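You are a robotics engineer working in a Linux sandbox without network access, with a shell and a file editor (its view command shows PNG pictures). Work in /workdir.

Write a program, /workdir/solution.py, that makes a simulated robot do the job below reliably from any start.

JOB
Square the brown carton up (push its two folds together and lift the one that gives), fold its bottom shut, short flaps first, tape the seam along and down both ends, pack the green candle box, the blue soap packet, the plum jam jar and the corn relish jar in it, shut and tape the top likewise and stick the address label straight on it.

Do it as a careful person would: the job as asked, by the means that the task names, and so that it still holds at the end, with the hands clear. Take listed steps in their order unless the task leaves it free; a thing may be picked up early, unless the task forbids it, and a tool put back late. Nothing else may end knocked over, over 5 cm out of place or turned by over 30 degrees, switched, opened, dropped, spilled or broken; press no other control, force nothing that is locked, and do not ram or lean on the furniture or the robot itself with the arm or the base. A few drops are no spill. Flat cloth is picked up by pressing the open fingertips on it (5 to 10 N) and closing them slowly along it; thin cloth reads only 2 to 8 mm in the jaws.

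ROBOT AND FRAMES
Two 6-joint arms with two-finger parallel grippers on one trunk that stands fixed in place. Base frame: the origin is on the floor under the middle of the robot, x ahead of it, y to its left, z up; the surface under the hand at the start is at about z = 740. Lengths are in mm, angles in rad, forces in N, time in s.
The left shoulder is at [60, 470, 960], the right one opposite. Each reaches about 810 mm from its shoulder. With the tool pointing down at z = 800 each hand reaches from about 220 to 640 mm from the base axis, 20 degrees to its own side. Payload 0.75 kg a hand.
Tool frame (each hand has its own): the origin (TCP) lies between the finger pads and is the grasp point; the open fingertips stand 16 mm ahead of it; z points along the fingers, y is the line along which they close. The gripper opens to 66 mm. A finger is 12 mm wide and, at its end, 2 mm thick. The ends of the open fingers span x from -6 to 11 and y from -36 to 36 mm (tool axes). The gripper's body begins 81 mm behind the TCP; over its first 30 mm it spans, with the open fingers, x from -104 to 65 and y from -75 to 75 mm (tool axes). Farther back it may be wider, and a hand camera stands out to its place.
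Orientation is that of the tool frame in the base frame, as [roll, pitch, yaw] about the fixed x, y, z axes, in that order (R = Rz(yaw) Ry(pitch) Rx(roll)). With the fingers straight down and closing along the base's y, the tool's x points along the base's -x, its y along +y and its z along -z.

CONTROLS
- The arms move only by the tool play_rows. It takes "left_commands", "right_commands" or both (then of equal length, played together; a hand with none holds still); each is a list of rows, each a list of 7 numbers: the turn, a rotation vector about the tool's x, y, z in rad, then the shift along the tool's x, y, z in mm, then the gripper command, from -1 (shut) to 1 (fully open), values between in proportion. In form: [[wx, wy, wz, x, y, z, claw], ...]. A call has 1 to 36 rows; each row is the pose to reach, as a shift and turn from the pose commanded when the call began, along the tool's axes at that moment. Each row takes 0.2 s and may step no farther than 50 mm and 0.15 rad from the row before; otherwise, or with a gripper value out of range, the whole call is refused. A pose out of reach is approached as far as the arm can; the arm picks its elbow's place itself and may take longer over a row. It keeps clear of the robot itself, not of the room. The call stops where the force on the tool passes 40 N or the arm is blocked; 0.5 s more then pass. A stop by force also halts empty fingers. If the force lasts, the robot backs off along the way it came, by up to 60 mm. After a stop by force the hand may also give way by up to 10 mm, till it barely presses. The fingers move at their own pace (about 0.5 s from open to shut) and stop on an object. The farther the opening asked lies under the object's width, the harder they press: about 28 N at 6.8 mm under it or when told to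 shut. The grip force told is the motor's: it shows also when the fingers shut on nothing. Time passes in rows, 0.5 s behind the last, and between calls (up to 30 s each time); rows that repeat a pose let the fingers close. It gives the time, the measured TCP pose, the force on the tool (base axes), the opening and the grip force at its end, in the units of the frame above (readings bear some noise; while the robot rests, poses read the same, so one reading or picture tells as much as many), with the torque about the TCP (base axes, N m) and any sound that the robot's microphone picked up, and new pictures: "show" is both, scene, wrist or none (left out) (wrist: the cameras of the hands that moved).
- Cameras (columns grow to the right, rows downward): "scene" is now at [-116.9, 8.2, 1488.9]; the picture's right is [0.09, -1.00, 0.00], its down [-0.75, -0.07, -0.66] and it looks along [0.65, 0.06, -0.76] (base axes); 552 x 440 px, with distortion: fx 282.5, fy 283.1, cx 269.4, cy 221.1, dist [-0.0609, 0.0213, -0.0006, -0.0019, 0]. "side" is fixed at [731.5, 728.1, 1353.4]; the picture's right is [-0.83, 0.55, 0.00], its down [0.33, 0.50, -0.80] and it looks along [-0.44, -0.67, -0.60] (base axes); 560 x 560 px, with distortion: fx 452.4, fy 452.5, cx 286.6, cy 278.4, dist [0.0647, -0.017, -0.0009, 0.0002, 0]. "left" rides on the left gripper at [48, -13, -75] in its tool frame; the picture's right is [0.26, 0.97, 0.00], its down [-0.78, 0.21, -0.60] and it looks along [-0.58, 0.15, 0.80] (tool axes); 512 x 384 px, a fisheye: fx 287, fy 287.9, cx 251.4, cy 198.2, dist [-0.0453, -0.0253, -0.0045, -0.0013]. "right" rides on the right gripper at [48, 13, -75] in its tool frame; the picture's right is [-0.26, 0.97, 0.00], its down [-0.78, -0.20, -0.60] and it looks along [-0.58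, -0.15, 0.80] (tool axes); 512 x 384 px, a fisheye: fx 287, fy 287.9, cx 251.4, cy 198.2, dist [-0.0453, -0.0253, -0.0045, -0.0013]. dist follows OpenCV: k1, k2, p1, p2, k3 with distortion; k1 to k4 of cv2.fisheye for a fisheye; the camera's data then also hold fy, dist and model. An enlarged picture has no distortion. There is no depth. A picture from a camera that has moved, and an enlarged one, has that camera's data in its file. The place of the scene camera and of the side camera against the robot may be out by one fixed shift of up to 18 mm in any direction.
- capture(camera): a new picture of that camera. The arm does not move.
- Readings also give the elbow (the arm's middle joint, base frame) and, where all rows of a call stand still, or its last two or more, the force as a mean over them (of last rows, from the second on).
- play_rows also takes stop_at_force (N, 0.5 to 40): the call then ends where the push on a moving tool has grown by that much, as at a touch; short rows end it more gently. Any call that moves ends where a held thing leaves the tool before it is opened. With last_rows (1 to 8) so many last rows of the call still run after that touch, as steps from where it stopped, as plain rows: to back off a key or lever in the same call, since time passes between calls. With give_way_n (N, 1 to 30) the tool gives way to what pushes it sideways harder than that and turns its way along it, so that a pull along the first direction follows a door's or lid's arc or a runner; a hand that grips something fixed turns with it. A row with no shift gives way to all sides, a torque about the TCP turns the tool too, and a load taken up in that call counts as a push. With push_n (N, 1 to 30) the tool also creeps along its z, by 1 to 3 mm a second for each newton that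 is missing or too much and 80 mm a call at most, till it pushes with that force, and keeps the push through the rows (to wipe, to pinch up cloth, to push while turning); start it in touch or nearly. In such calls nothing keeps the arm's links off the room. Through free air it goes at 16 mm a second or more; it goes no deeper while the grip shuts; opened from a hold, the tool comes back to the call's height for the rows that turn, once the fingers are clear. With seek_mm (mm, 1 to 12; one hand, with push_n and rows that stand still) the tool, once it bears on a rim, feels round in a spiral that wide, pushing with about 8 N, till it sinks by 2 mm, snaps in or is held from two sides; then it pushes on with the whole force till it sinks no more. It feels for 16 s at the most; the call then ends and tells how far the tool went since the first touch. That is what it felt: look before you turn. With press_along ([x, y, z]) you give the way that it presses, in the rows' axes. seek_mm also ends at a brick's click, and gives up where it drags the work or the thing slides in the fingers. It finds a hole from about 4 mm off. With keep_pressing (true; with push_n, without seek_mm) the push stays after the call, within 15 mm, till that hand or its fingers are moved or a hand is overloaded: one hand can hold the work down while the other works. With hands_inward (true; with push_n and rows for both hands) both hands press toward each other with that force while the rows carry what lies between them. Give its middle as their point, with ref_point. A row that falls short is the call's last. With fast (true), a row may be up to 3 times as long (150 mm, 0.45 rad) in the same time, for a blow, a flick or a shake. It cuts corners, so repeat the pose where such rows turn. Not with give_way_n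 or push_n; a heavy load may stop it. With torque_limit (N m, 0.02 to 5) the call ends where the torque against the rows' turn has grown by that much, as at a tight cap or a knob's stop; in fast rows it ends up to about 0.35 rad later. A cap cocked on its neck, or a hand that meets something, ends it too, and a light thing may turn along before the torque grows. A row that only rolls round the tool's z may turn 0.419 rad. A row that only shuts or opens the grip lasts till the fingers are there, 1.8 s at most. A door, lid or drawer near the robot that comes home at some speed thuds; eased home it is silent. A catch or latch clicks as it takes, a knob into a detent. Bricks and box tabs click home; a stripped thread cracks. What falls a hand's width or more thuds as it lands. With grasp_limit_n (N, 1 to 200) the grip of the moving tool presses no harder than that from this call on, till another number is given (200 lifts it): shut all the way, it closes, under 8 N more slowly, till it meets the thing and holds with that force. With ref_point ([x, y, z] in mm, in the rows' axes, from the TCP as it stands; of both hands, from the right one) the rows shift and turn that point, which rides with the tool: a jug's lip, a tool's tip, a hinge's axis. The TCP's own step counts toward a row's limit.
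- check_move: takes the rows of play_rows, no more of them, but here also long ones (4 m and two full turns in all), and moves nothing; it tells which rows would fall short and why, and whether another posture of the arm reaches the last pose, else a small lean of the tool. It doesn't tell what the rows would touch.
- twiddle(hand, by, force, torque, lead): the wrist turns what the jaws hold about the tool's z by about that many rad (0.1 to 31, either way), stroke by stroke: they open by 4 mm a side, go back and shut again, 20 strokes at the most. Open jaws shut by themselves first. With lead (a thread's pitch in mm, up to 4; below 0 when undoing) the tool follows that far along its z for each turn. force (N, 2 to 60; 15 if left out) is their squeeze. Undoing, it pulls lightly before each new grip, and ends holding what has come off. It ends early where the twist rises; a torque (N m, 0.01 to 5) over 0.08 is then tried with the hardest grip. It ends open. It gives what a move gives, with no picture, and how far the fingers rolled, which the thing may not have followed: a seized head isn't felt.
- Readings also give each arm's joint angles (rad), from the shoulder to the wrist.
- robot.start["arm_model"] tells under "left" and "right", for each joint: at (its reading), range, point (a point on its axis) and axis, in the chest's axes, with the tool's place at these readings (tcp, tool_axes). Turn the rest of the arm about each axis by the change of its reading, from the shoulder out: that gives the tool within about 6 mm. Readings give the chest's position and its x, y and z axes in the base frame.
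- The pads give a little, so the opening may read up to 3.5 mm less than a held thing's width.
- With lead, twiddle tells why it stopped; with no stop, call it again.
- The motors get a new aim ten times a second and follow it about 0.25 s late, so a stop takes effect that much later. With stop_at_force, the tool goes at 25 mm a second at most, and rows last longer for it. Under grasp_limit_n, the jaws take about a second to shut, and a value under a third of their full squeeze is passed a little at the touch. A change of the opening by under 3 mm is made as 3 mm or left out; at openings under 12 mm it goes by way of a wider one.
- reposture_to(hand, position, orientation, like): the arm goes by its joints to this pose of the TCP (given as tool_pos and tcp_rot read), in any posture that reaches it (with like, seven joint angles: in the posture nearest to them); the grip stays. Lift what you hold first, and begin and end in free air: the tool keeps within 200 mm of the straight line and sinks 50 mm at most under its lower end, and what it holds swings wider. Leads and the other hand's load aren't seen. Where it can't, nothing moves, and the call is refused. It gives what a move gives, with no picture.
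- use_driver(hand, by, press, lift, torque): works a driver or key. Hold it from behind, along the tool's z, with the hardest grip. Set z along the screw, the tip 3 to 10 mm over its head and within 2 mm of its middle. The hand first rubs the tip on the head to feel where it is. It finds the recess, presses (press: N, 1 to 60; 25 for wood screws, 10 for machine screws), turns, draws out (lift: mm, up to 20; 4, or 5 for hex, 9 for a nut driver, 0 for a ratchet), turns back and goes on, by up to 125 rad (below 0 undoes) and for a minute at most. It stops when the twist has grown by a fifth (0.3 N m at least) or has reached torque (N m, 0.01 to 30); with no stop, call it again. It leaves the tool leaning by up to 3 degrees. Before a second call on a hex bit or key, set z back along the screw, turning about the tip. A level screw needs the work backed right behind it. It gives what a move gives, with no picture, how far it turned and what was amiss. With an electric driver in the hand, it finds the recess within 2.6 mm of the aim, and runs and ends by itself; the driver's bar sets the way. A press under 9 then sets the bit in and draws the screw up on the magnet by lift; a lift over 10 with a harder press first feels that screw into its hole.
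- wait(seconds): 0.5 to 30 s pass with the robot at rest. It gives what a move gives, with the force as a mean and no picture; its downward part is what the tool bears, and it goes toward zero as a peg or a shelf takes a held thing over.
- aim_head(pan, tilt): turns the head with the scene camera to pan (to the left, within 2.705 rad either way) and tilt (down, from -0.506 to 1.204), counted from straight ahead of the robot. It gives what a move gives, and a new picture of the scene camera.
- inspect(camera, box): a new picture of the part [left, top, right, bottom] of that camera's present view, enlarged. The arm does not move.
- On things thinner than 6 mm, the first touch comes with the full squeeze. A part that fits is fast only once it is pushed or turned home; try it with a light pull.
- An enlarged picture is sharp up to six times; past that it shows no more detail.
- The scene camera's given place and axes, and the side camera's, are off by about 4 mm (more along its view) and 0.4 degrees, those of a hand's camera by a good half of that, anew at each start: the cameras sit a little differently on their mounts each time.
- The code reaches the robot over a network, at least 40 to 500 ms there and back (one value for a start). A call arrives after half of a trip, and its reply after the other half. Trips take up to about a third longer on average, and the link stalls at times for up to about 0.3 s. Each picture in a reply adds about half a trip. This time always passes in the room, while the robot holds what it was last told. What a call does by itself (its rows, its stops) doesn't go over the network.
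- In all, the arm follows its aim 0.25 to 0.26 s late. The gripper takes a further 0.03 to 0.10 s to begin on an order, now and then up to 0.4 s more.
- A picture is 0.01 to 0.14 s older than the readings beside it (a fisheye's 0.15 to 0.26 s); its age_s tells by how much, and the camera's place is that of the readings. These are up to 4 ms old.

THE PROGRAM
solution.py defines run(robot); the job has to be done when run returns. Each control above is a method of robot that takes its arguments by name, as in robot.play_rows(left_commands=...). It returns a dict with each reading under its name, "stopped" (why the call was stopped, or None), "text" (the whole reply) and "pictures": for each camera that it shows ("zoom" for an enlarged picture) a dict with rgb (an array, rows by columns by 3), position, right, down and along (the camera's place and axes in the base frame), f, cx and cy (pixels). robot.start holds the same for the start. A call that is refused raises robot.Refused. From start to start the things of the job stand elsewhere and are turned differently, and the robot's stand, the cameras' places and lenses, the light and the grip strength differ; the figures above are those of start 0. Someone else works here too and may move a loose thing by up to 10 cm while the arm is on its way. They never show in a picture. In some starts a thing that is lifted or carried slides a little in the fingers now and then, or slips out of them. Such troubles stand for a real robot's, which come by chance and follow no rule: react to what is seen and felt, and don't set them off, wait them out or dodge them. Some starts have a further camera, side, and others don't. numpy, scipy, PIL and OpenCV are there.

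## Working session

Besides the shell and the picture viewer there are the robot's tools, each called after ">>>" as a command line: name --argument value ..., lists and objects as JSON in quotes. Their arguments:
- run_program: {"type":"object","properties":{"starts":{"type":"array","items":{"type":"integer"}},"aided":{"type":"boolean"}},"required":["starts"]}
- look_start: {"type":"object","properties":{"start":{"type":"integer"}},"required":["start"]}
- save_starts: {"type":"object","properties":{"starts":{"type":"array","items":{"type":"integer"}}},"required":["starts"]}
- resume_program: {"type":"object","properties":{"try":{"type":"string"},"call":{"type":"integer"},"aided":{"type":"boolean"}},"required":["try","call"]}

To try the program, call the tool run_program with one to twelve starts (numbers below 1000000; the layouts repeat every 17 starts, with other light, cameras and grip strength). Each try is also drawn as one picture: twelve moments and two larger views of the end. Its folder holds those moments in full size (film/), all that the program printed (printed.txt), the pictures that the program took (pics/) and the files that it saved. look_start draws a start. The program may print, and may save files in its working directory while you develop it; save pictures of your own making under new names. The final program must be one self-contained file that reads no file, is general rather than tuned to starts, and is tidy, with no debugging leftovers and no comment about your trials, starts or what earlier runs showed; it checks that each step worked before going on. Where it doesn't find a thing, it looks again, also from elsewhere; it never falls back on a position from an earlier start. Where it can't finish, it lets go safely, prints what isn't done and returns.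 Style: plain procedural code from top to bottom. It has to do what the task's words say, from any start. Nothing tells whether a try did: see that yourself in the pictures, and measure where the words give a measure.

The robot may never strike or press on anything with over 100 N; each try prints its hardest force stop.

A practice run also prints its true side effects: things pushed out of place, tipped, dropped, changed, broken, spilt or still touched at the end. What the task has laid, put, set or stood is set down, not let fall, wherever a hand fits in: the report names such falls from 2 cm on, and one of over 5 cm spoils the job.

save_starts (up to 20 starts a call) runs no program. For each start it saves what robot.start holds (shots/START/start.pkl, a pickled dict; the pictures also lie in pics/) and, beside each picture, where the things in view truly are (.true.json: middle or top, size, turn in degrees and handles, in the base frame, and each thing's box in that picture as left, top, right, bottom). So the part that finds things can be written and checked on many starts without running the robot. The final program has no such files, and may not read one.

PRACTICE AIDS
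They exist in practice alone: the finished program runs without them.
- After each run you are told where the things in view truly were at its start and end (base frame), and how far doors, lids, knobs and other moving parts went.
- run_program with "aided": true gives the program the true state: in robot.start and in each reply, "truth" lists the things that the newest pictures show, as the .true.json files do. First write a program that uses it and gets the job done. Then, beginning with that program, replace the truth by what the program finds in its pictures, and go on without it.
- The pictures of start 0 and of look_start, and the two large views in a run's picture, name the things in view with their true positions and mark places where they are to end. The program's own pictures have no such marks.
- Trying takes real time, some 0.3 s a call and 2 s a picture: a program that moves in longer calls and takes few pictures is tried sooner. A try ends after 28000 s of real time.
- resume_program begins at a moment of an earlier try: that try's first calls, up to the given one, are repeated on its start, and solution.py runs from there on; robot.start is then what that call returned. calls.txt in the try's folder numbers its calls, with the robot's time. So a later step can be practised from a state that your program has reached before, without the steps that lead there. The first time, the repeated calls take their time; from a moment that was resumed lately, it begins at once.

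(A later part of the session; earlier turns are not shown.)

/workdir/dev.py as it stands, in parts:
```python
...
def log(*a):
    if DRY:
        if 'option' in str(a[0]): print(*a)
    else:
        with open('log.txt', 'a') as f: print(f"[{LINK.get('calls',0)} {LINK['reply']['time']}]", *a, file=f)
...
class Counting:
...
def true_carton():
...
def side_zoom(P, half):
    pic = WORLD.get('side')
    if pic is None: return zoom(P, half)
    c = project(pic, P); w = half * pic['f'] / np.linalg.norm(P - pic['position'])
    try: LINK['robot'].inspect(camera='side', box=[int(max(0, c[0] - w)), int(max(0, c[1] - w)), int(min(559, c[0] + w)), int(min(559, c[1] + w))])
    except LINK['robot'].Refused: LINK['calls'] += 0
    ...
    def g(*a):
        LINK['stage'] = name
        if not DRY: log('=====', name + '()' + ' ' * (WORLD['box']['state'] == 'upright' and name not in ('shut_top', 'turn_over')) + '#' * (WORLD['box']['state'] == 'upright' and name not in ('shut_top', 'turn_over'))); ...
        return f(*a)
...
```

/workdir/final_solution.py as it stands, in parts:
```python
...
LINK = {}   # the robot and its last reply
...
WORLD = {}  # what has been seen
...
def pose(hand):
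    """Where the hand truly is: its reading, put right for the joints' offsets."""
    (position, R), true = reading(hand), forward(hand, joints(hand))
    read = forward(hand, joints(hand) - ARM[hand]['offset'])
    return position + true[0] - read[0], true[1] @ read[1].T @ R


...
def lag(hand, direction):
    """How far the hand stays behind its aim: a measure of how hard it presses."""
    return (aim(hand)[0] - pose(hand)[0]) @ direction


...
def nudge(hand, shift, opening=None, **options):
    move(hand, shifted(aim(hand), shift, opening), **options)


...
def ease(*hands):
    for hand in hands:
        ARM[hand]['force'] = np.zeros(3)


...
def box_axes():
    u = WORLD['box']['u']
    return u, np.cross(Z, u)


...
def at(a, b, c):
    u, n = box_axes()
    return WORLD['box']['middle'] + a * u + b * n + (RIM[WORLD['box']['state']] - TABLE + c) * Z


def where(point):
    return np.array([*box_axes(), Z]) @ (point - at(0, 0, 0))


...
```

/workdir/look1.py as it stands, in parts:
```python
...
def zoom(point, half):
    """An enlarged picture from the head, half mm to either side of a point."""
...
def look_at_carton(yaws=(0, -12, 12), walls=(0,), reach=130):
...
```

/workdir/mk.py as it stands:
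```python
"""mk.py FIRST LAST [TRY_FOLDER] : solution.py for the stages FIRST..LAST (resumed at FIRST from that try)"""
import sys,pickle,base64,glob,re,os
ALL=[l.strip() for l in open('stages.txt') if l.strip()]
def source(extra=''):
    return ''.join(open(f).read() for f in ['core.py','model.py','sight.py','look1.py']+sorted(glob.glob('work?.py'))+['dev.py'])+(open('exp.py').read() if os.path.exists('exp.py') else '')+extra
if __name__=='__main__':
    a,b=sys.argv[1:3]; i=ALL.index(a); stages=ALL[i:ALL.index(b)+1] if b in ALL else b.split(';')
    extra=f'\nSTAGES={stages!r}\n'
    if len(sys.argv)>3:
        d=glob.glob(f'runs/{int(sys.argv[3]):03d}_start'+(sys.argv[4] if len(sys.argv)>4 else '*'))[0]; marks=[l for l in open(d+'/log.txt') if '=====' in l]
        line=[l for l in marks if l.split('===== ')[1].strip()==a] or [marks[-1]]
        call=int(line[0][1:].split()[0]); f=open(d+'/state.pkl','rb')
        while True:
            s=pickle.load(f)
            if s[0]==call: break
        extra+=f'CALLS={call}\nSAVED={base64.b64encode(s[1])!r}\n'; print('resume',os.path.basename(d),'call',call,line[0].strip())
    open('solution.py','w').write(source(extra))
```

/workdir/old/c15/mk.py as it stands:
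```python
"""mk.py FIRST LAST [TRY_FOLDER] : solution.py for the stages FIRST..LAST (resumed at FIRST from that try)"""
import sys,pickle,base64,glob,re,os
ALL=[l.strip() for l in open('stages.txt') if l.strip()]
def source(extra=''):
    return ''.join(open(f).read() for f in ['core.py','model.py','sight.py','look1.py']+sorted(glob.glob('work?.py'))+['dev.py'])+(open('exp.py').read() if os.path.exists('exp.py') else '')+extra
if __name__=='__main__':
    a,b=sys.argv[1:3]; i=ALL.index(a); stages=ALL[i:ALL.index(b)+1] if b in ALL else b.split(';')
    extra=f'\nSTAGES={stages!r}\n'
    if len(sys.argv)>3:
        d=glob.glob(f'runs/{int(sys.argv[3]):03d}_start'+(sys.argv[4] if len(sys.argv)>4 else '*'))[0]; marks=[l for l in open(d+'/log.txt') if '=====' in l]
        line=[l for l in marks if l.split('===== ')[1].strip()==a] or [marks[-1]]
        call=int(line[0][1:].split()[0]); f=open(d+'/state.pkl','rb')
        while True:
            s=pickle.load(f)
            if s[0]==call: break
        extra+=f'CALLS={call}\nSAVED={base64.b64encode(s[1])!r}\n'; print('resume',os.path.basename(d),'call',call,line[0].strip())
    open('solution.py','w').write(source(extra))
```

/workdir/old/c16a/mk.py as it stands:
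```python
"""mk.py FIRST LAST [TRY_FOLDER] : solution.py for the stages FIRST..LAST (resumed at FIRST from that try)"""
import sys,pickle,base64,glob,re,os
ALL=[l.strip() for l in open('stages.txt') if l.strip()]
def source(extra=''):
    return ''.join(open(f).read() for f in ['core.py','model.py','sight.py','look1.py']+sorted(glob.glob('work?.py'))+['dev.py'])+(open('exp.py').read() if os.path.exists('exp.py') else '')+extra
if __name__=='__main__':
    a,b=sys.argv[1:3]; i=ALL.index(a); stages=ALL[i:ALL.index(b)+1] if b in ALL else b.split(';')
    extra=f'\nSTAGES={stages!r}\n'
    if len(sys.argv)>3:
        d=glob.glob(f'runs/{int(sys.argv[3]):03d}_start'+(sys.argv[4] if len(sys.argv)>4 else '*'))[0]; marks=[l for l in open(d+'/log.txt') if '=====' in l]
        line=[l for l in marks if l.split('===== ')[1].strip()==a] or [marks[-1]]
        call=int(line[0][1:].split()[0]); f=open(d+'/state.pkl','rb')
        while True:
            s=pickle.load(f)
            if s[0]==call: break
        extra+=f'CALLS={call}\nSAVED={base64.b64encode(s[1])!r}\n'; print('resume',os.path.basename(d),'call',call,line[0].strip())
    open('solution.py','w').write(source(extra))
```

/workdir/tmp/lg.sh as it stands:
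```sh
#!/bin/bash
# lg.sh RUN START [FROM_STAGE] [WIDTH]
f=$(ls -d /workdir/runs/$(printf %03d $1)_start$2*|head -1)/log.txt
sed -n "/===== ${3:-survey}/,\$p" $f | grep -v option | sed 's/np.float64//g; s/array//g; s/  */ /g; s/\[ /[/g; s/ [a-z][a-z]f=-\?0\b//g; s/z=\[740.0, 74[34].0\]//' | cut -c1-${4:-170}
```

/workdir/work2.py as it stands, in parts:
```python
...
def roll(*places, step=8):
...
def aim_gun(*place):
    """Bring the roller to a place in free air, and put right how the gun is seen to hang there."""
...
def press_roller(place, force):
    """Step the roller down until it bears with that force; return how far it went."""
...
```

```bash
cd /workdir && for s in 19 27; do echo "######## $s"; tmp/lg.sh 91 $s take_gun 150 | sed -n '1,/===== put_gun_back/p' | head -90; done
```

```text
######## 19
[190 357.3] ===== take_gun()
[194 373.1] saw tape [610. 353. -82.] m 0.89 err [1. 3. -0.]
[200 388.2] gun up l: e=[1.9 -0.4 -16.2] F=[-0. 0. -8.] gap=22 r: e=[-0.3 0.2 13.8] F=[3. 4. 8.] gap=66
[200 388.2] ===== tape_near_end()
[201 394.2] roller [-163. 24. 14.] lag [4, 0, 12] F [-3, -6, 5] 21.8 
[207 399.7] held [2. -2. 1. -3. 4. -2.] m 0.63 roller [-177. 12. -21.] err c [0. 12. -0.] h [5. 4. -2.]
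[209 401.2] held [3. -3. 1. -0. -1. -1.] m 0.63 roller [-158. -18. -22.] err c [2. 6. -4.] h [3. 7. -5.]
[211 402.6] held [5. -4. 2. 0. -1. 0.] m 0.43 roller [-163. -0. -21.] err c [1. 6. -5.] h [1. 7. -5.]
[212 405.4] roller [-138. 0. -53.] lag [-1, 0, -2] F [3, 6, 8] 21.8 
[213 405.4] !! ['heard: rip, rip']
[213 408.3] roller [-86. 2. -17.] lag [6, -2, 1] F [4, 0, 9] 25.4 heard: rip, rip
[214 408.3] !! ['heard: rip']
[214 412.3] roller [-114. 1. 25.] lag [-1, -1, -1] F [1, 1, 7] 21.8 heard: rip
[214 412.3] ===== tape_along()
[215 412.3] look [373. 13.] yaw 34 wall 91 m 0.83 err [-0. 4. -0. 1.] bbf=90 fbf=90 lbf=93 rbf=93
[217 413.7] held [9. -5. 0. 1. -5. -1.] m 0.78 roller [-115. -15. 23.] err c [0. 7. -2.] h [1. 7. -3.]
[221 417.1] held [9. -4. 1. 1. -5. -2.] m 0.77 roller [-113. -0. 26.] err c [1. 7. -3.] h [2. 6. -3.]
[222 418.4] roller [-112. 1. 22.] lag [0, 0, 0] F [0, 0, 2] 21.8 
[223 419.4] roller [-112. 1. 17.] lag [0, 0, 1] F [0, 1, 2] 21.8 
[224 420.3] roller [-111. 0. 14.] lag [-1, 0, 0] F [0, 1, 2] 21.8 
[225 421.2] roller [-112. 1. 11.] lag [0, -1, -1] F [-1, 1, 1] 21.8 
[226 421.2] !! ['heard: rip']
[226 422.1] roller [-112. -1. 11.] lag [0, -2, -5] F [1, 1, -3] 21.8 heard: rip
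[227 423.1] roller [-112. -1. 11.] lag [0, -3, -9] F [0, 1, -4] 21.8 
[228 424.0] roller [-113. -2. 11.] lag [0, -3, -13] F [1, 0, -6] 21.8 
[229 424.9] roller [-113. -4. 11.] lag [1, -4, -17] F [1, 1, -9] 21.8 
[230 425.8] roller [-113. -6. 10.] lag [1, -4, -20] F [1, 1, -10] 21.8 
[231 425.8] !! ['heard: rip']
[231 427.7] roller [-80. -3. 11.] lag [1, -5, -21] F [2, 5, -3] 21.7 heard: rip
[232 427.7] !! ['heard: snap']
[233 432.6] roller [-38. -2. 3.] lag [0, -3, -13] F [1, 5, 1] 21.7 
[234 437.4] roller [-113. -3. -5.] lag [2, -2, -10] F [1, 1, -1] 22.0 
[235 440.3] roller [-36. 1. -17.] lag [0, 1, 2] F [1, 7, 7] 21.7 
[236 445.7] roller [-112. 0. -22.] lag [0, 1, 2] F [0, 1, 1] 21.7 
[237 448.6] roller [-35. 0. -21.] lag [-1, 1, 1] F [0, 6, 5] 21.7 
[238 450.6] roller [2. 3. -21.] lag [1, 0, 1] F [0, 7, 5] 21.7 
[239 452.5] roller [42. 3. -21.] lag [0, -1, 1] F [2, -4, 5] 21.7 
[240 454.4] roller [79. 2. -22.] lag [0, -1, 2] F [2, -5, 4] 21.7 
[241 456.4] roller [119. 2. -22.] lag [-1, -1, 2] F [2, -4, 2] 21.7 
[241 456.4] ===== tape_far_end()
[242 456.4] look [367. 23.] yaw 32 wall 91 m 0.96 err [-0. 5. -0. 1.] bbf=90 fbf=90 lbf=94 rbf=94
[244 463.1] look [366. 23.] yaw 32 wall 91 m 0.95 err [-1. 5. -0. 1.] bbf=90 fbf=90 lbf=94 rbf=94
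[247 471.1] roller [157. 1. 23.] lag [-1, 0, 1] F [5, -5, 3] 21.8 
[250 474.8] held [11. 3. 1. 0. -25. 0.] m 0.13 roller [162. -67. -10.] err c [-2. 22. -6.] h [5. 4. -5.]
[251 477.5] roller [119. 1. -1.] lag [-1, 0, 1] F [-5, 5, 7] 21.8 
[252 478.4] roller [119. 1. -1.] lag [-1, 0, 1] F [-5, 5, 8] 21.8 
[253 481.2] roller [118. -0. -10.] lag [-1, 1, 2] F [-5, 5, 6] 21.8 
[254 482.1] roller [118. 0. -10.] lag [0, 1, 2] F [-6, 6, 7] 21.8 
[255 484.9] roller [119. 1. -15.] lag [-1, 1, 1] F [-6, 5, 7] 21.8 
[256 485.8] roller [119. 1. -15.] lag [-1, 0, 1] F [-5, 5, 7] 21.8 
[257 488.6] roller [119. 1. -24.] lag [-1, 1, 2] F [-5, 5, 8] 21.8 
[258 489.5] roller [119. 1. -23.] lag [-1, 1, 2] F [-6, 5, 8] 21.8 
[259 492.1] roller [117. -1. -54.] lag [0, 2, 0] F [3, -5, 1] 21.8 
[260 493.8] roller [150. -1. -55.] lag [0, 1, 1] F [5, -4, 1] 21.8 
[261 493.8] !! ['stopped in row 4 (left hand): the arm was blocked; the commanded pose is now the measured one']
[261 495.5] TROUBLE stopped in row 4 (left hand): the arm was blocked; the commanded pose is now the measured one seal:2173 tape_seam:1784 g:2304 tape
[265 499.6] !! ['stopped in row 5 (left hand): the arm was blocked; the commanded pose is now the measured one']
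[270 511.2] !! ["left hand out of reach, approached as far as the arm can: row 16 (row 16: the arm can't take that pose from this posture; short by 12
[271 515.4] !! ["left hand out of reach, approached as far as the arm can: row 2 (row 2: the arm can't take that pose from this posture; short by 12.0
[273 525.2] marks [7466. 6931. 4853.]
[274 525.2] look [369. 26.] yaw 31 wall 91 m 0.95 err [-3. 4. -1. 0.] 
[275 525.2] saw tape [820. 474. -147.] m 0.27
[275 525.2] saw candle [465. 361. -51.] m 0.72 err [2. 4. -3.]
[275 525.2] saw soap [477. 229. -164.] m 0.68 err [-2. 3. 2.]
[275 525.2] saw jam [333. 320. -0.] m 0.54 err [1. 4. 0.]
[275 525.2] saw relish [377. 237. -0.] m 0.68 err [-0. 4. 0.]
[276 525.2] saw tape [829. 464. -130.] m 0.23
[277 525.2] saw tape [831. 464. -130.] m 0.23
[277 525.2] TROUBLE the red tape gun is not to be seen look_again:2149 look_at_goods:1063 look_for:1053
[284 536.8] marks [7547. 7009. 4890.]
[285 536.8] look [370. 26.] yaw 31 wall 91 m 0.95 err [-3. 3. -1. -0.] 
[286 536.8] saw tape [826. 466. -163.] m 0.18
[286 536.8] saw candle [465. 361. -51.] m 0.73 err [2. 4. -3.]
[286 536.8] saw soap [477. 229. -164.] m 0.68 err [-2. 3. 2.]
[286 536.8] saw jam [333. 320. -0.] m 0.54 err [1. 4. 0.]
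[286 536.8] saw relish [376. 237. -0.] m 0.69 err [-1. 4. 0.]
[287 536.8] saw tape [830. 465. -130.] m 0.23
[288 536.8] saw tape [830. 464. -130.] m 0.22
[288 536.8] TROUBLE the red tape gun is not to be seen look_again:2149 look_at_goods:1063 look_for:1053
[295 548.5] marks [7537. 6981. 4860.]
[296 548.5] look [370. 26.] yaw 31 wall 91 m 0.94 err [-3. 3. -1. -0.] 
[297 548.5] saw tape [826. 467. -163.] m 0.18
[297 548.5] saw candle [465. 361. -51.] m 0.71 err [2. 4. -3.]
[297 548.5] saw soap [477. 229. -164.] m 0.67 err [-2. 3. 2.]
[297 548.5] saw jam [333. 320. -0.] m 0.54 err [1. 4. 0.]
[297 548.5] saw relish [376. 237. -0.] m 0.68 err [-1. 4. 0.]
[298 548.5] saw tape [829. 464. -130.] m 0.22
[299 548.5] saw tape [830. 464. -130.] m 0.21
[299 548.5] TROUBLE the red tape gun is not to be seen look_again:2149 look_at_goods:1063 look_for:1053
[305 560.0] TROUBLE given up
######## 27
[255 486.9] ===== take_gun()
[259 502.8] saw tape [618. 263. -94.] m 0.81 err [-2. -9. -0.]
[267 521.0] gun up l: e=[1.1 -2.4 -21.1] F=[-1. -0. -8.] gap=22 r: e=[-0.4 2.4 15.3] F=[4. 4. 7.] gap=66
[267 521.0] ===== tape_near_end()
[268 526.6] roller [-163. 26. 13.] lag [3, -1, 14] F [-2, -6, 5] 21.8 
[275 533.4] held [3. -5. 8. -1. 1. -0.] m 0.71 roller [-171. -6. -19.] err c [-7. 3. -4.] h [-7. 4. -4.]
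[278 535.9] held [2. -4. 8. -1. 1. -0.] m 0.74 roller [-166. 1. -19.] err c [-7. 3. -3.] h [-7. 3. -4.]
[279 538.8] roller [-140. -0. -52.] lag [1, 0, -3] F [3, 6, 8] 21.8 
[280 538.8] !! ['heard: rip, rip']
[280 541.8] roller [-90. -0. -16.] lag [9, -2, -1] F [4, 0, 9] 25.5 heard: rip, rip
[281 541.8] !! ['heard: rip']
[281 545.9] roller [-116. -2. 27.] lag [0, 0, -2] F [0, 0, 9] 21.8 heard: rip
[281 545.9] ===== tape_along()
[282 545.9] look [397. 2.] yaw 34 wall 90 m 0.89 err [-5. -4. -0. 1.] bbf=90 fbf=90 lbf=92 rbf=94
[285 548.6] held [7. -5. 6. -2. -1. -0.] m 0.75 roller [-114. -6. 22.] err c [-8. 4. -3.] h [-7. 2. -3.]
[287 550.1] held [6. -4. 8. -2. -0. -1.] m 0.75 roller [-114. 0. 27.] err c [-8. 4. -2.] h [-5. 1. -3.]
[288 551.6] roller [-112. 0. 23.] lag [-1, 1, -1] F [-1, 1, 2] 21.8 
[289 552.6] roller [-112. 0. 19.] lag [-1, 1, -1] F [-1, 0, 1] 21.8 
[290 553.6] roller [-112. 2. 15.] lag [0, 0, -1] F [0, 0, 1] 21.8 
[291 554.7] roller [-113. 1. 12.] lag [0, 0, -2] F [0, 1, 1] 21.8 
[292 555.7] roller [-113. -0. 11.] lag [0, -1, -5] F [0, 1, -1] 21.8 
[293 555.7] !! ['heard: rip']
[293 556.7] roller [-113. -1. 12.] lag [1, -2, -10] F [0, 1, -3] 21.8 heard: rip
[294 557.7] roller [-114. -2. 12.] lag [1, -3, -13] F [0, 0, -5] 21.8 
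[295 558.7] roller [-114. -3. 11.] lag [1, -3, -17] F [0, 0, -6] 21.8 
[296 559.8] roller [-115. -4. 11.] lag [2, -5, -21] F [0, 1, -9] 21.8 
[297 560.8] roller [-116. -6. 11.] lag [2, -5, -25] F [2, 0, -11] 21.8 
[298 560.8] !! ['heard: rip']
[298 562.8] roller [-84. -4. 11.] lag [4, -5, -25] F [2, 5, -4] 21.8 heard: rip
[300 565.9] !! ['heard: rip']
[300 567.9] roller [-41. -6. 11.] lag [2, -5, -25] F [2, 4, -4] 21.8 heard: rip
[301 567.9] !! ['heard: rip']
[301 569.9] roller [-5. -6. 11.] lag [5, -4, -25] F [1, -5, -6] 21.8 heard: rip
[302 569.9] !! ['heard: rip']
[302 571.9] roller [36. -7. 11.] lag [3, -3, -25] F [4, -4, -6] 21.8 heard: rip
[303 571.9] !! ['heard: rip']
[303 573.9] roller [76. -7. 11.] lag [2, -4, -24] F [3, -5, -8] 21.8 heard: rip
[304 573.9] !! ['heard: rip']
[304 575.9] roller [118. -8. 10.] lag [1, -2, -24] F [1, -6, -5] 21.8 heard: rip
[304 575.9] ===== tape_far_end()
[305 575.9] look [407. 4.] yaw 35 wall 89 m 0.86 err [-1. -5. 1. 0.] bbf=90 fbf=91 lbf=96 rbf=94
[307 583.3] look [407. 5.] yaw 35 wall 90 m 0.84 err [-1. -4. 1. 1.] bbf=90 fbf=91 lbf=96 rbf=94
[310 591.6] roller [155. -1. 28.] lag [1, 1, -4] F [4, -7, 3] 21.8 
[315 597.5] held [5. -1. 8. 2. -2. 1.] m 0.65 roller [158. -7. -6.] err c [-7. -0. -2.] h [-7. 0. -1.]
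[320 602.0] held [4. -1. 9. 2. -2. 1.] m 0.62 roller [155. -2. 7.] err c [-6. -1. -3.] h [-6. 1. -2.]
[321 605.0] roller [116. -3. 10.] lag [1, 2, -7] F [-5, 7, 4] 21.8 
[322 606.0] roller [116. -2. 10.] lag [1, 2, -7] F [-6, 6, 4] 21.8 
[323 606.0] !! ['heard: rip']
[323 608.9] roller [117. -2. 8.] lag [0, 1, -10] F [-5, 6, 4] 21.8 heard: rip
[324 610.0] roller [117. -2. 9.] lag [0, 1, -10] F [-6, 5, 4] 21.8 
[325 610.0] !! ['heard: rip']
[325 612.8] roller [140. 2. -12.] lag [-21, -11, -5] F [-15, 6, 6] 21.8 heard: rip
[326 613.8] roller [140. 2. -12.] lag [-21, -11, -5] F [-14, 6, 7] 21.8 
[327 613.8] !! ['heard: rip, rip']
[327 616.8] roller [139. -1. -49.] lag [-20, -7, -9] F [-5, -5, 0] 21.8 heard: rip, rip
[329 622.0] !! ['heard: snap']
[329 627.2] roller [121. 0. -40.] lag [-8, -2, -2] F [-8, 6, 6] 24.1 heard: snap
[330 630.5] roller [164. 31. 54.] lag [1, -2, -4] F [0, 0, 7] 24.1 
[331 631.9] ===== put_gun_back()
```

```bash
cd /workdir && sed -n '/^def press_roller/,/^def tab_end/p;/^def tape_along/,/^def tape_far_end/p' old/c16a/work2.py; grep -h "option: check" runs/091_start{19,27,28,33}/log.txt | cut -c1-170 | head -20; for s in 25 28 33; do echo "######## $s"; tmp/lg.sh 91 $s tape_along 130 | sed -n '1,/===== tape_far_end/p' | head -24; done; sed -n '/^def fold_long_flaps/,/^def /p' work1.py
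```

```text
def press_roller(place, direction, force, reach):
    """Step the roller along a direction in carton axes until it bears; return how far it went."""
    toward = np.c_[(*box_axes(), Z)] @ direction
    least = lag('left', toward); log('give', round(give('left', toward), 2))
    for way in range(4, reach, 4):
        roll((*place[:3] + way * direction, place[3]))
        least = min(least, lag('left', toward))
        if lag('left', toward) - least > force * give('left', toward) or (DRY and way > reach / 2):
            return way
    raise Trouble('the roller felt nothing')


def tab_end():
def tape_along():
    """The first stretch of tape holds the flaps, so the right hand can make way."""
    look_at_carton()
    aim_gun(-112, 0, 26, 84)
    top = 26 - press_roller((-112, 0, 26, 84), -Z, 7, 60)
    roll((-80, 0, top, 82))
    ease('right')
    move('right', shifted(aim('right'), 35 * Z), shifted(aim('right'), 60 * Z - 150 * box_axes()[1]), step=20)
    roll((0, 0, top, 80))
    roll((119, 0, top, 78))


def tape_far_end():
[584 1147.7]    tape_far_end option: check [150.   0. -39.] margin 0.05 q4 0.95 elbow 0.98 {}
[674 1203.9]    tape_far_end option: check [118.   0. -57.] margin 0.29 q4 0.89 elbow 1.21 {'leaflet': 0}
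[675 1206.4]    tape_far_end option: check [150.  -0. -55.] margin 0.23 q4 0.90 elbow 1.05 {'leaflet': -3}
######## 25
[216 468.9] ===== tape_along()
[217 468.9] look [389. 4.] yaw 33 wall 88 m 0.65 err [-1. 5. -0. 1.] bbf=90 fbf=90 lbf=90 rbf=90
[219 471.0] held [5. -2. 5. -1. -1. -1.] m 0.76 roller [-114. -6. 25.] err c [1. 5. -4.] h [3. 3. -5.]
[224 476.6] held [6. -2. 6. -1. -0. -2.] m 0.76 roller [-111. -2. 26.] err c [1. 5. -4.] h [4. 2. -5.]
[225 478.5] roller [-112. 1. 23.] lag [-1, -1, -1] F [0, 2, 2] 21.8 
[226 479.7] roller [-113. 1. 21.] lag [1, -1, -3] F [-1, 1, 1] 21.8 
[227 480.8] roller [-112. 1. 18.] lag [0, -1, -4] F [-1, 1, 1] 21.8 
[228 482.0] roller [-113. 2. 13.] lag [0, -2, -3] F [-1, 1, 1] 21.8 
[229 483.2] roller [-112. 1. 9.] lag [0, -2, -3] F [0, 0, 1] 21.8 
[230 484.5] roller [-113. -1. 9.] lag [2, -2, -7] F [0, 1, 0] 21.8 
[231 484.5] !! ['heard: rip']
[231 485.7] roller [-112. -2. 9.] lag [2, -3, -11] F [1, 1, -4] 21.8 heard: rip
[232 486.9] roller [-113. -3. 9.] lag [2, -3, -15] F [0, 0, -5] 21.8 
[233 488.1] roller [-113. -4. 9.] lag [2, -4, -18] F [1, 0, -7] 21.8 
[234 489.3] roller [-113. -5. 9.] lag [2, -5, -22] F [1, 0, -9] 21.8 
[235 489.3] !! ['heard: rip']
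[235 491.4] roller [-79. -5. 9.] lag [2, -4, -23] F [3, 5, -4] 21.8 heard: rip
[237 496.8] roller [-38. -2. 0.] lag [1, -4, -14] F [1, 5, 0] 21.8 
[238 496.8] !! ['heard: snap']
[238 502.1] roller [-111. -4. -1.] lag [0, -4, -18] F [0, -1, -5] 21.8 heard: snap
[239 505.4] roller [-37. -3. -5.] lag [1, -3, -14] F [2, 4, 1] 21.8 
[240 510.9] roller [-112. -5. -8.] lag [2, -2, -16] F [1, 0, -4] 21.8 
[241 514.1] roller [-36. 1. -24.] lag [0, 0, 0] F [1, 6, 5] 21.8 
[242 516.3] roller [1. 2. -25.] lag [2, -1, 0] F [1, -3, 4] 21.8 
######## 28
[234 468.9] ===== tape_along()
[235 468.9] look [359. 9.] yaw 38 wall 89 m 0.90 err [-7. 1. 0. 1.] bbf=90 fbf=90 lbf=92 rbf=92
[238 471.7] held [9. -4. 3. -2. -0. 0.] m 0.79 roller [-114. -6. 21.] err c [-8. 6. -7.] h [-8. 4. -8.]
[242 475.8] held [8. -3. 4. -2. 0. -1.] m 0.78 roller [-114. -0. 27.] err c [-8. 5. -6.] h [-7. 3. -7.]
[243 477.6] roller [-112. -1. 21.] lag [-2, 0, 0] F [0, 0, 2] 21.7 
[244 478.7] roller [-113. -1. 18.] lag [-1, 0, 0] F [0, 1, 2] 21.7 
[245 479.9] roller [-113. -0. 14.] lag [-1, -1, 0] F [1, 1, 1] 21.7 
[246 481.1] roller [-113. 0. 10.] lag [0, -1, 0] F [0, 1, 1] 21.7 
[247 482.2] roller [-113. -0. 7.] lag [0, -1, -1] F [2, 1, 0] 21.7 
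[248 483.3] roller [-113. -1. 7.] lag [0, -2, -5] F [1, 2, -1] 21.7 
[249 483.3] !! ['heard: rip']
[249 484.4] roller [-113. -2. 7.] lag [0, -2, -9] F [1, 0, -4] 21.7 heard: rip
[250 485.5] roller [-113. -4. 7.] lag [0, -2, -13] F [1, 0, -5] 21.7 
[251 486.6] roller [-113. -5. 7.] lag [0, -3, -17] F [1, 1, -7] 21.7 
[252 487.8] roller [-114. -7. 7.] lag [1, -3, -20] F [1, 1, -9] 21.7 
[253 487.8] !! ['heard: rip']
[253 489.9] roller [-79. -5. 7.] lag [0, -4, -21] F [3, 4, -2] 21.7 heard: rip
[255 495.2] roller [-38. -3. -3.] lag [0, -2, -11] F [2, 5, 3] 21.7 
[256 495.2] !! ['heard: snap']
[256 500.5] roller [-111. -5. -4.] lag [0, -2, -15] F [0, 0, -5] 21.7 heard: snap
[257 503.6] roller [-38. -3. -5.] lag [0, -3, -14] F [2, 5, 2] 21.7 
[258 509.1] roller [-111. -5. -10.] lag [0, -2, -14] F [0, 1, -4] 21.8 
[259 512.2] roller [-36. -0. -25.] lag [0, 1, 1] F [2, 7, 7] 21.7 
[260 514.3] roller [4. 1. -24.] lag [-1, 0, 0] F [1, 5, 6] 21.7 
######## 33
[215 391.1] ===== tape_along()
[216 391.1] look [358. 12.] yaw 37 wall 90 m 0.87 err [-5. -3. -1. 1.] bbf=90 fbf=90 lbf=92 rbf=94
[218 392.5] held [5. -1. 0. -1. -0. -1.] m 0.73 roller [-116. -10. 25.] err c [-7. 4. -7.] h [-6. 3. -6.]
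[222 395.5] held [5. -1. 1. -1. 0. -2.] m 0.70 roller [-112. 0. 27.] err c [-7. 4. -6.] h [-5. 2. -6.]
[223 396.6] roller [-112. -1. 27.] lag [0, 0, -5] F [0, 0, 2] 21.8 
[224 397.6] roller [-114. -1. 25.] lag [1, 0, -7] F [0, 0, 1] 21.8 
[225 398.4] roller [-113. -1. 19.] lag [0, 0, -5] F [0, 0, 2] 21.8 
[226 399.3] roller [-113. -1. 14.] lag [1, 0, -4] F [1, 1, 2] 21.8 
[227 400.2] roller [-112. -1. 11.] lag [0, 0, -5] F [0, 1, 2] 21.8 
[228 401.0] roller [-112. -2. 8.] lag [0, 0, -6] F [0, 1, 1] 21.8 
[229 401.9] roller [-112. -3. 8.] lag [0, 0, -10] F [0, 0, -2] 21.8 
[230 401.9] !! ['heard: rip']
[230 402.8] roller [-112. -5. 8.] lag [0, 0, -14] F [0, 0, -3] 21.8 heard: rip
[231 403.6] roller [-113. -5. 8.] lag [0, -2, -18] F [2, 0, -5] 21.8 
[232 404.5] roller [-113. -7. 8.] lag [0, -2, -22] F [1, -1, -8] 21.8 
[233 404.5] !! ['heard: rip']
[233 406.4] roller [-79. -7. 8.] lag [1, -3, -22] F [3, 5, -2] 21.8 heard: rip
[234 406.4] !! ['heard: snap']
[235 411.2] roller [-37. -4. -5.] lag [0, 0, -9] F [1, 6, 5] 21.8 
[236 416.2] roller [-112. -5. -6.] lag [0, 0, -13] F [2, 1, -2] 21.8 
[237 419.1] roller [-40. -6. -7.] lag [1, 0, -12] F [2, 6, 3] 21.8 
[238 424.4] roller [-114. -5. -9.] lag [1, 0, -15] F [1, 1, -3] 21.8 
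[239 427.4] roller [-36. -2. -21.] lag [-1, 1, -3] F [2, 6, 6] 21.8 
[240 429.2] roller [3. -3. -21.] lag [0, 2, -3] F [2, 6, 7] 21.8 
def fold_long_flaps():
    first = -45 if min(WORLD['box']['folds']) < 0 else 0
    keys = approach({'left': lambda: front_flap_options(first), 'right': lambda: back_flap_options(first)}, look_at_carton)
    play({'left': keys['left'][1:], 'right': keys['right'][1:-5]}, step=7)
    hold_seam(keys['right'][-5:])
```

```bash
cd /workdir && sed -i 's/a,b=sys.argv\[1:3\]; i=ALL.index(a); stages=ALL\[i:ALL.index(b)+1\] if b in ALL else b.split(.;.)/a,b=sys.argv[1:3]; stages=ALL[ALL.index(a):ALL.index(b)+1] if b in ALL else b.split(";")/' mk.py && grep -n "a,b=" mk.py; sed -n '/^def back_flap_options/,/^def fold_long_flaps/p' work1.py; cat > exp.py <<'E'

def shot(tag):
    P = pose('left')[0] + pose('left')[1] @ WORLD['hold'][0]
    zoom(P + 70 * Z, 220); t = {t['name']: t for t in LINK['last_truth']}; g = t.get('red tape gun'); c = true_carton()
    log(tag, 'roller', where(P).round(), 'lag', [round(lag('left', d)) for d in (*box_axes(), Z)], 'gun c', where(np.array(g['centre'])).round(), 'h', where(np.array(g['handles'][0])).round(), 'tcp', where(pose('left')[0]).round(), 'box', where(c[0])[:2].round(), c[3])
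def ex1():
    def place(a, c):
        return a, 0, c, np.interp(a, [-112, -80, 119], [84, 82, 78])
    look_at_carton()
    aim_gun(*place(-112, 26)); shot('free')
    top = 26 - press_roller(place(-112, 26), 9); shot('pressed')
    roll(place(-76, top)); shot('-76'); side_zoom(at(-60, 0, 70), 220)
    ease('right')
    for i in range(3):
        nudge('right', 12 * Z); shot('up')
    side_zoom(at(-60, 0, 70), 220)
    for i in range(4):
        nudge('right', (25 * Z - 150 * box_axes()[1]) / 4); shot('away')
    roll(place(-38, top)); shot('-38')
E
python3 mk.py 'tape_along()' 'ex1()' 91 33
```

```text
7:    a,b=sys.argv[1:3]; stages=ALL[ALL.index(a):ALL.index(b)+1] if b in ALL else b.split(";")
def back_flap_options(first):
    """The shut fingers fold the back flap; in five more keys one of them reaches over the seam."""
    def keys(R, flip):
        point, raised = on_long_flap(-1, 80, 60, 90) - 6 * Z, turn(turn(Z, 40) @ box_axes()[0], 12) @ R
        return [*long_flap_keys(-1, 80, first, R), *[tips_at(point, raised, w, flip) for w in (0, 22, 44, OPEN)],
                tips_at(point - 4 * Z, R, OPEN, flip)]

    return [keys(slanting(40, lean, flip), flip) for lean in (45, 50) for flip in (1, -1)]


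def hold_seam(keys):
    """The right hand takes over both long flaps, which frees the left one."""
    set_box(folds=[88, 92, 88, 92])
    WORLD['doubts'] = [{'folds': [50, 92, back, 92]} for back in (50, -40)]
    note('folded'); peek()
    move('right', *keys, step=7, bend=4)
    bear('right', 9)
    note('holding')
    n = box_axes()[1]
    move('left', shifted(aim('left'), 20 * n + 40 * Z), shifted(aim('left'), 100 * n + 100 * Z))
    if likeliest(look_at_carton(), [{}, *WORLD['doubts']]) or lag('right', -Z) > 32:
        raise Trouble('the long flaps are not held shut')


def fold_long_flaps():
resume 091_start33 call 215 [215 391.1] ===== tape_along()
```

>>> resume_program --try "091_start33" --call 215 --aided true

```text
start 33: the program ran to its end; ended at 419 s after 41 calls; force stops 0; side effects: farm tape gun is still touched; picture: runs/092_start33/film.png
truly, at the start (base frame, mm): brown carton middle [359.0, 124.0, 742.0], turned -88.0 degrees; green candle box middle [450.0, 439.0, 760.0], turned -88.0 degrees; brown carton inside top [315.0, 122.0, 828.0], turned -88.0 degrees; blue soap packet middle [396.0, 326.0, 755.0], turned 16.0 degrees; plum jam jar middle [299.0, 486.0, 773.0], turned -104.0 degrees; corn relish jar middle [288.0, 373.0, 773.0], turned 111.0 degrees; address label middle [448.0, -246.0, 815.0], turned -77.0 degrees; brown carton back bottom flap middle [272.0, -49.0, 752.0], turned to 0.0 degrees (shut 90.0, open 0.0); brown carton back wall middle [365.0, -46.0, 752.0], turned to 178.0 degrees (shut 90.0, open 0.0); brown carton front bottom flap middle [266.0, 121.0, 742.0], turned to 0.0 degrees (shut 90.0, open 0.0); brown carton left bottom flap middle [268.0, 156.0, 749.0], turned to 0.0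 degrees (shut 90.0, open 0.0); brown carton left wall middle [358.0, 159.0, 749.0], turned to 2.0 degrees (shut 90.0, open 0.0); brown carton back top flap middle [459.0, -42.0, 752.0], turned to 0.0 degrees (shut 90.0, open 0.0); brown carton front top flap middle [453.0, 127.0, 742.0], turned to 0.0 degrees (shut 90.0, open 0.0); brown carton left top flap middle [448.0, 162.0, 749.0], turned to 0.0 degrees (shut 90.0, open 0.0); red tape gun middle [585.0, 490.0, 769.0], turned -95.0 degrees
truly, at the end (base frame, mm): brown carton middle [313.0, 83.0, 876.0], turned -142.0 degrees; green candle box middle [450.0, 439.0, 760.0], turned -88.0 degrees; brown carton inside top [366.0, 14.0, 921.0], turned -142.0 degrees; blue soap packet middle [396.0, 326.0, 755.0], turned 16.0 degrees; plum jam jar middle [299.0, 486.0, 773.0], turned -104.0 degrees; corn relish jar middle [288.0, 373.0, 773.0], turned 111.0 degrees; address label middle [448.0, -246.0, 815.0], turned -77.0 degrees; red tape gun middle [328.0, -46.0, 1079.0], turned -67.0 degrees; brown carton back bottom flap middle [390.0, -22.0, 927.0], turned to 90.4 degrees (shut 90.0, open 0.0); brown carton back wall middle [417.0, -56.0, 876.0], turned to 91.0 degrees (shut 90.0, open 0.0); brown carton left bottom flap middle [427.0, 62.0, 919.0], turned to 95.6 degrees (shut 90.0, open 0.0); brown carton right bottom flap middle [303.0, -36.0, 921.0], turned to 93.6 degrees (shut 90.0, open 0.0); brown carton left wall middle [461.0, 88.0, 876.0], turned to 89.0 degrees (shut 90.0, open 0.0); brown carton front bottom flap middle [339.0, 48.0, 927.0], turned to 90.5 degrees (shut 90.0, open 0.0); brown carton back top flap middle [416.0, -55.0, 783.0], turned to 2.1 degrees (shut 90.0, open 0.0); brown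 carton right wall middle [268.0, -62.0, 876.0], turned to 89.0 degrees (shut 90.0, open 0.0)
truly, parts that move: brown carton back bottom flap turns from 90 (shut) to 0 (open) degrees: 0 at the start, -13.3 to 90.4 on the way, 90.4 at the end; brown carton back wall turns from 90 (shut) to 0 (open) degrees: 178 at the start, 45 to 178 on the way, 91 at the end; brown carton front bottom flap turns from 90 (shut) to 0 (open) degrees: 0 at the start, -0.5 to 90.5 on the way, 90.5 at the end; brown carton left bottom flap turns from 90 (shut) to 0 (open) degrees: 0 at the start, 0 to 172 on the way, 95.6 at the end; brown carton left wall turns from 90 (shut) to 0 (open) degrees: 2 at the start, 2 to 135 on the way, 89 at the end; brown carton back top flap turns from 90 (shut) to 0 (open) degrees: 0 at the start, 0 to 2.1 on the way, 2.1 at the end; brown carton front top flap turns from 90 (shut) to 0 (open) degrees: 0 at the start, -0.2 to 2.9 on the way, 0.9 at the end; brown carton left top flap turns from 90 (shut) to 0 (open) degrees: 0 at the start, 0 to 0.1 on the way, 0 at the end
done 418.2
```

```bash
cd /workdir && tmp/lg.sh 92 33 ex1 170 | grep -v '\] roller' ; ls runs/092_start33/pics; cat tmp/pic.py
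```

```text
[215 391.1] ===== ex1()
[216 391.1] look [358. 12.] yaw 37 wall 90 m 0.80 err [-5. -3. -1. 1.] bbf=90 fbf=90 lbf=92 rbf=94
[219 393.4] held [6. -1. -0. -1. -0. -1.] m 0.71 roller [-116. -11. 22.] err c [-7. 4. -7.] h [-6. 3. -6.]
[222 395.3] held [6. -1. 1. -1. 0. -2.] m 0.70 roller [-112. 3. 26.] err c [-7. 4. -6.] h [-5. 2. -7.]
[223 395.3] free roller [-112. 3. 26.] lag [0, 0, 0] gun c [-140. -4. 178.] h [-114. -4. 269.] tcp [-122. -3. 230.] box [6. -0.] bbf=90 fbf=90 lbf=92 rbf=94
[231 401.9] !! ['heard: rip']
[234 404.6] pressed roller [-113. -5. 7.] lag [0, -3, -21] gun c [-141. -2. 159.] h [-117. 3. 250.] tcp [-124. 1. 211.] box [6. -0.] bbf=90 fbf=90 lbf=95 rbf=94
[235 404.6] !! ['heard: rip']
[236 406.7] -76 roller [-78. -4. 8.] lag [0, -3, -22] gun c [-100. -2. 160.] h [-72. 2. 251.] tcp [-81. 1. 212.] box [6. -0.] bbf=90 fbf=90 lbf=96 rbf=94
[239 408.2] up roller [-78. -4. 8.] lag [0, -3, -22] gun c [-100. -2. 160.] h [-72. 2. 251.] tcp [-80. 1. 212.] box [6. -0.] bbf=90 fbf=90 lbf=96 rbf=94
[241 409.3] up roller [-78. -4. 8.] lag [0, -3, -22] gun c [-100. -2. 160.] h [-72. 2. 251.] tcp [-80. 1. 212.] box [6. -0.] bbf=90 fbf=90 lbf=96 rbf=94
[243 410.6] up roller [-78. -4. 8.] lag [0, -3, -22] gun c [-100. -2. 160.] h [-72. 2. 251.] tcp [-80. 1. 212.] box [6. -0.] bbf=90 fbf=90 lbf=96 rbf=94
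[246 412.1] away roller [-82. -4. 8.] lag [1, -3, -22] gun c [-101. -9. 161.] h [-72. 7. 250.] tcp [-81. 1. 213.] box [7. -2.] bbf=90 btf=2 fbf=90 lbf=96 rbf=94
[248 413.5] away roller [-84. -1. 3.] lag [2, -3, -17] gun c [-104. -25. 159.] h [-73. 17. 239.] tcp [-82. 1. 208.] box [7. -2.] bbf=90 btf=2 fbf=90 lbf=96 rbf=94
[250 414.8] away roller [-76. -1. 2.] lag [-2, -3, -16] gun c [-98. -26. 158.] h [-70. 16. 238.] tcp [-79. 1. 207.] box [7. -2.] bbf=90 btf=2 fbf=90 lbf=96 rbf=94
[252 416.1] away roller [-76. -1. 2.] lag [-2, -3, -16] gun c [-98. -26. 158.] h [-70. 16. 238.] tcp [-79. 1. 207.] box [7. -2.] bbf=90 btf=2 fbf=90 lbf=96 rbf=94
[254 418.2] -38 roller [-37. -2. -3.] lag [-1, -1, -11] gun c [-59. -27. 152.] h [-30. 15. 232.] tcp [-39. -1. 201.] box [7. -2.] bbf=90 btf=2 fbf=90 lbf=96 rbf=94
[254 418.2] ===== end
[254 418.2] END
[255 418.2] true [365. 14.] yaw 38 wall 89 bbf=90 btf=2 fbf=90 lbf=96 rbf=94
[256 418.2] true [365. 14.] yaw 38 wall 89 bbf=90 btf=2 fbf=90 lbf=96 rbf=94
254_zoom.json
254_zoom.png
257_zoom.json
257_zoom.png
260_zoom.json
260_zoom.png
261_zoom.json
261_zoom.png
272_zoom.json
272_zoom.png
274_zoom.json
274_zoom.png
275_zoom.json
275_zoom.png
277_zoom.json
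277_zoom.png
279_zoom.json
279_zoom.png
281_zoom.json
281_zoom.png
282_zoom.json
282_zoom.png
285_zoom.json
285_zoom.png
287_zoom.json
287_zoom.png
289_zoom.json
289_zoom.png
291_zoom.json
291_zoom.png
293_zoom.json
293_zoom.png
294_zoom.json
294_zoom.png
295_zoom.json
295_zoom.png
"""pic.py RUN START COLS SCALE call... : montage of the zooms taken at those calls"""
import sys,glob; sys.path.insert(0,'/workdir/tmp'); from mont import mont
def files(run,start,calls):
    d=glob.glob(f'/workdir/runs/{int(run):03d}_start{start}')[0]; L=[l.split() for l in open(d+'/calls.txt')]
    cs=[int(l[0]) for l in L if l[3] in('inspect','capture','aim_head')]; fs=[f for f in sorted(glob.glob(d+'/pics/*.png')) if '/000_' not in f]
    m=dict(zip(cs[::-1],fs[::-1])); return [m[min(m,key=lambda k:abs(k-int(c)))] for c in calls]
if __name__=='__main__': mont(files(sys.argv[1],sys.argv[2],sys.argv[5:]),int(sys.argv[3]),'/workdir/tmp/m.png',float(sys.argv[4]))
```

```bash
cd /workdir && python3 tmp/pic.py 92 33 3 0.8 236 243 246 237 244 248
```

```text
(no output)
```

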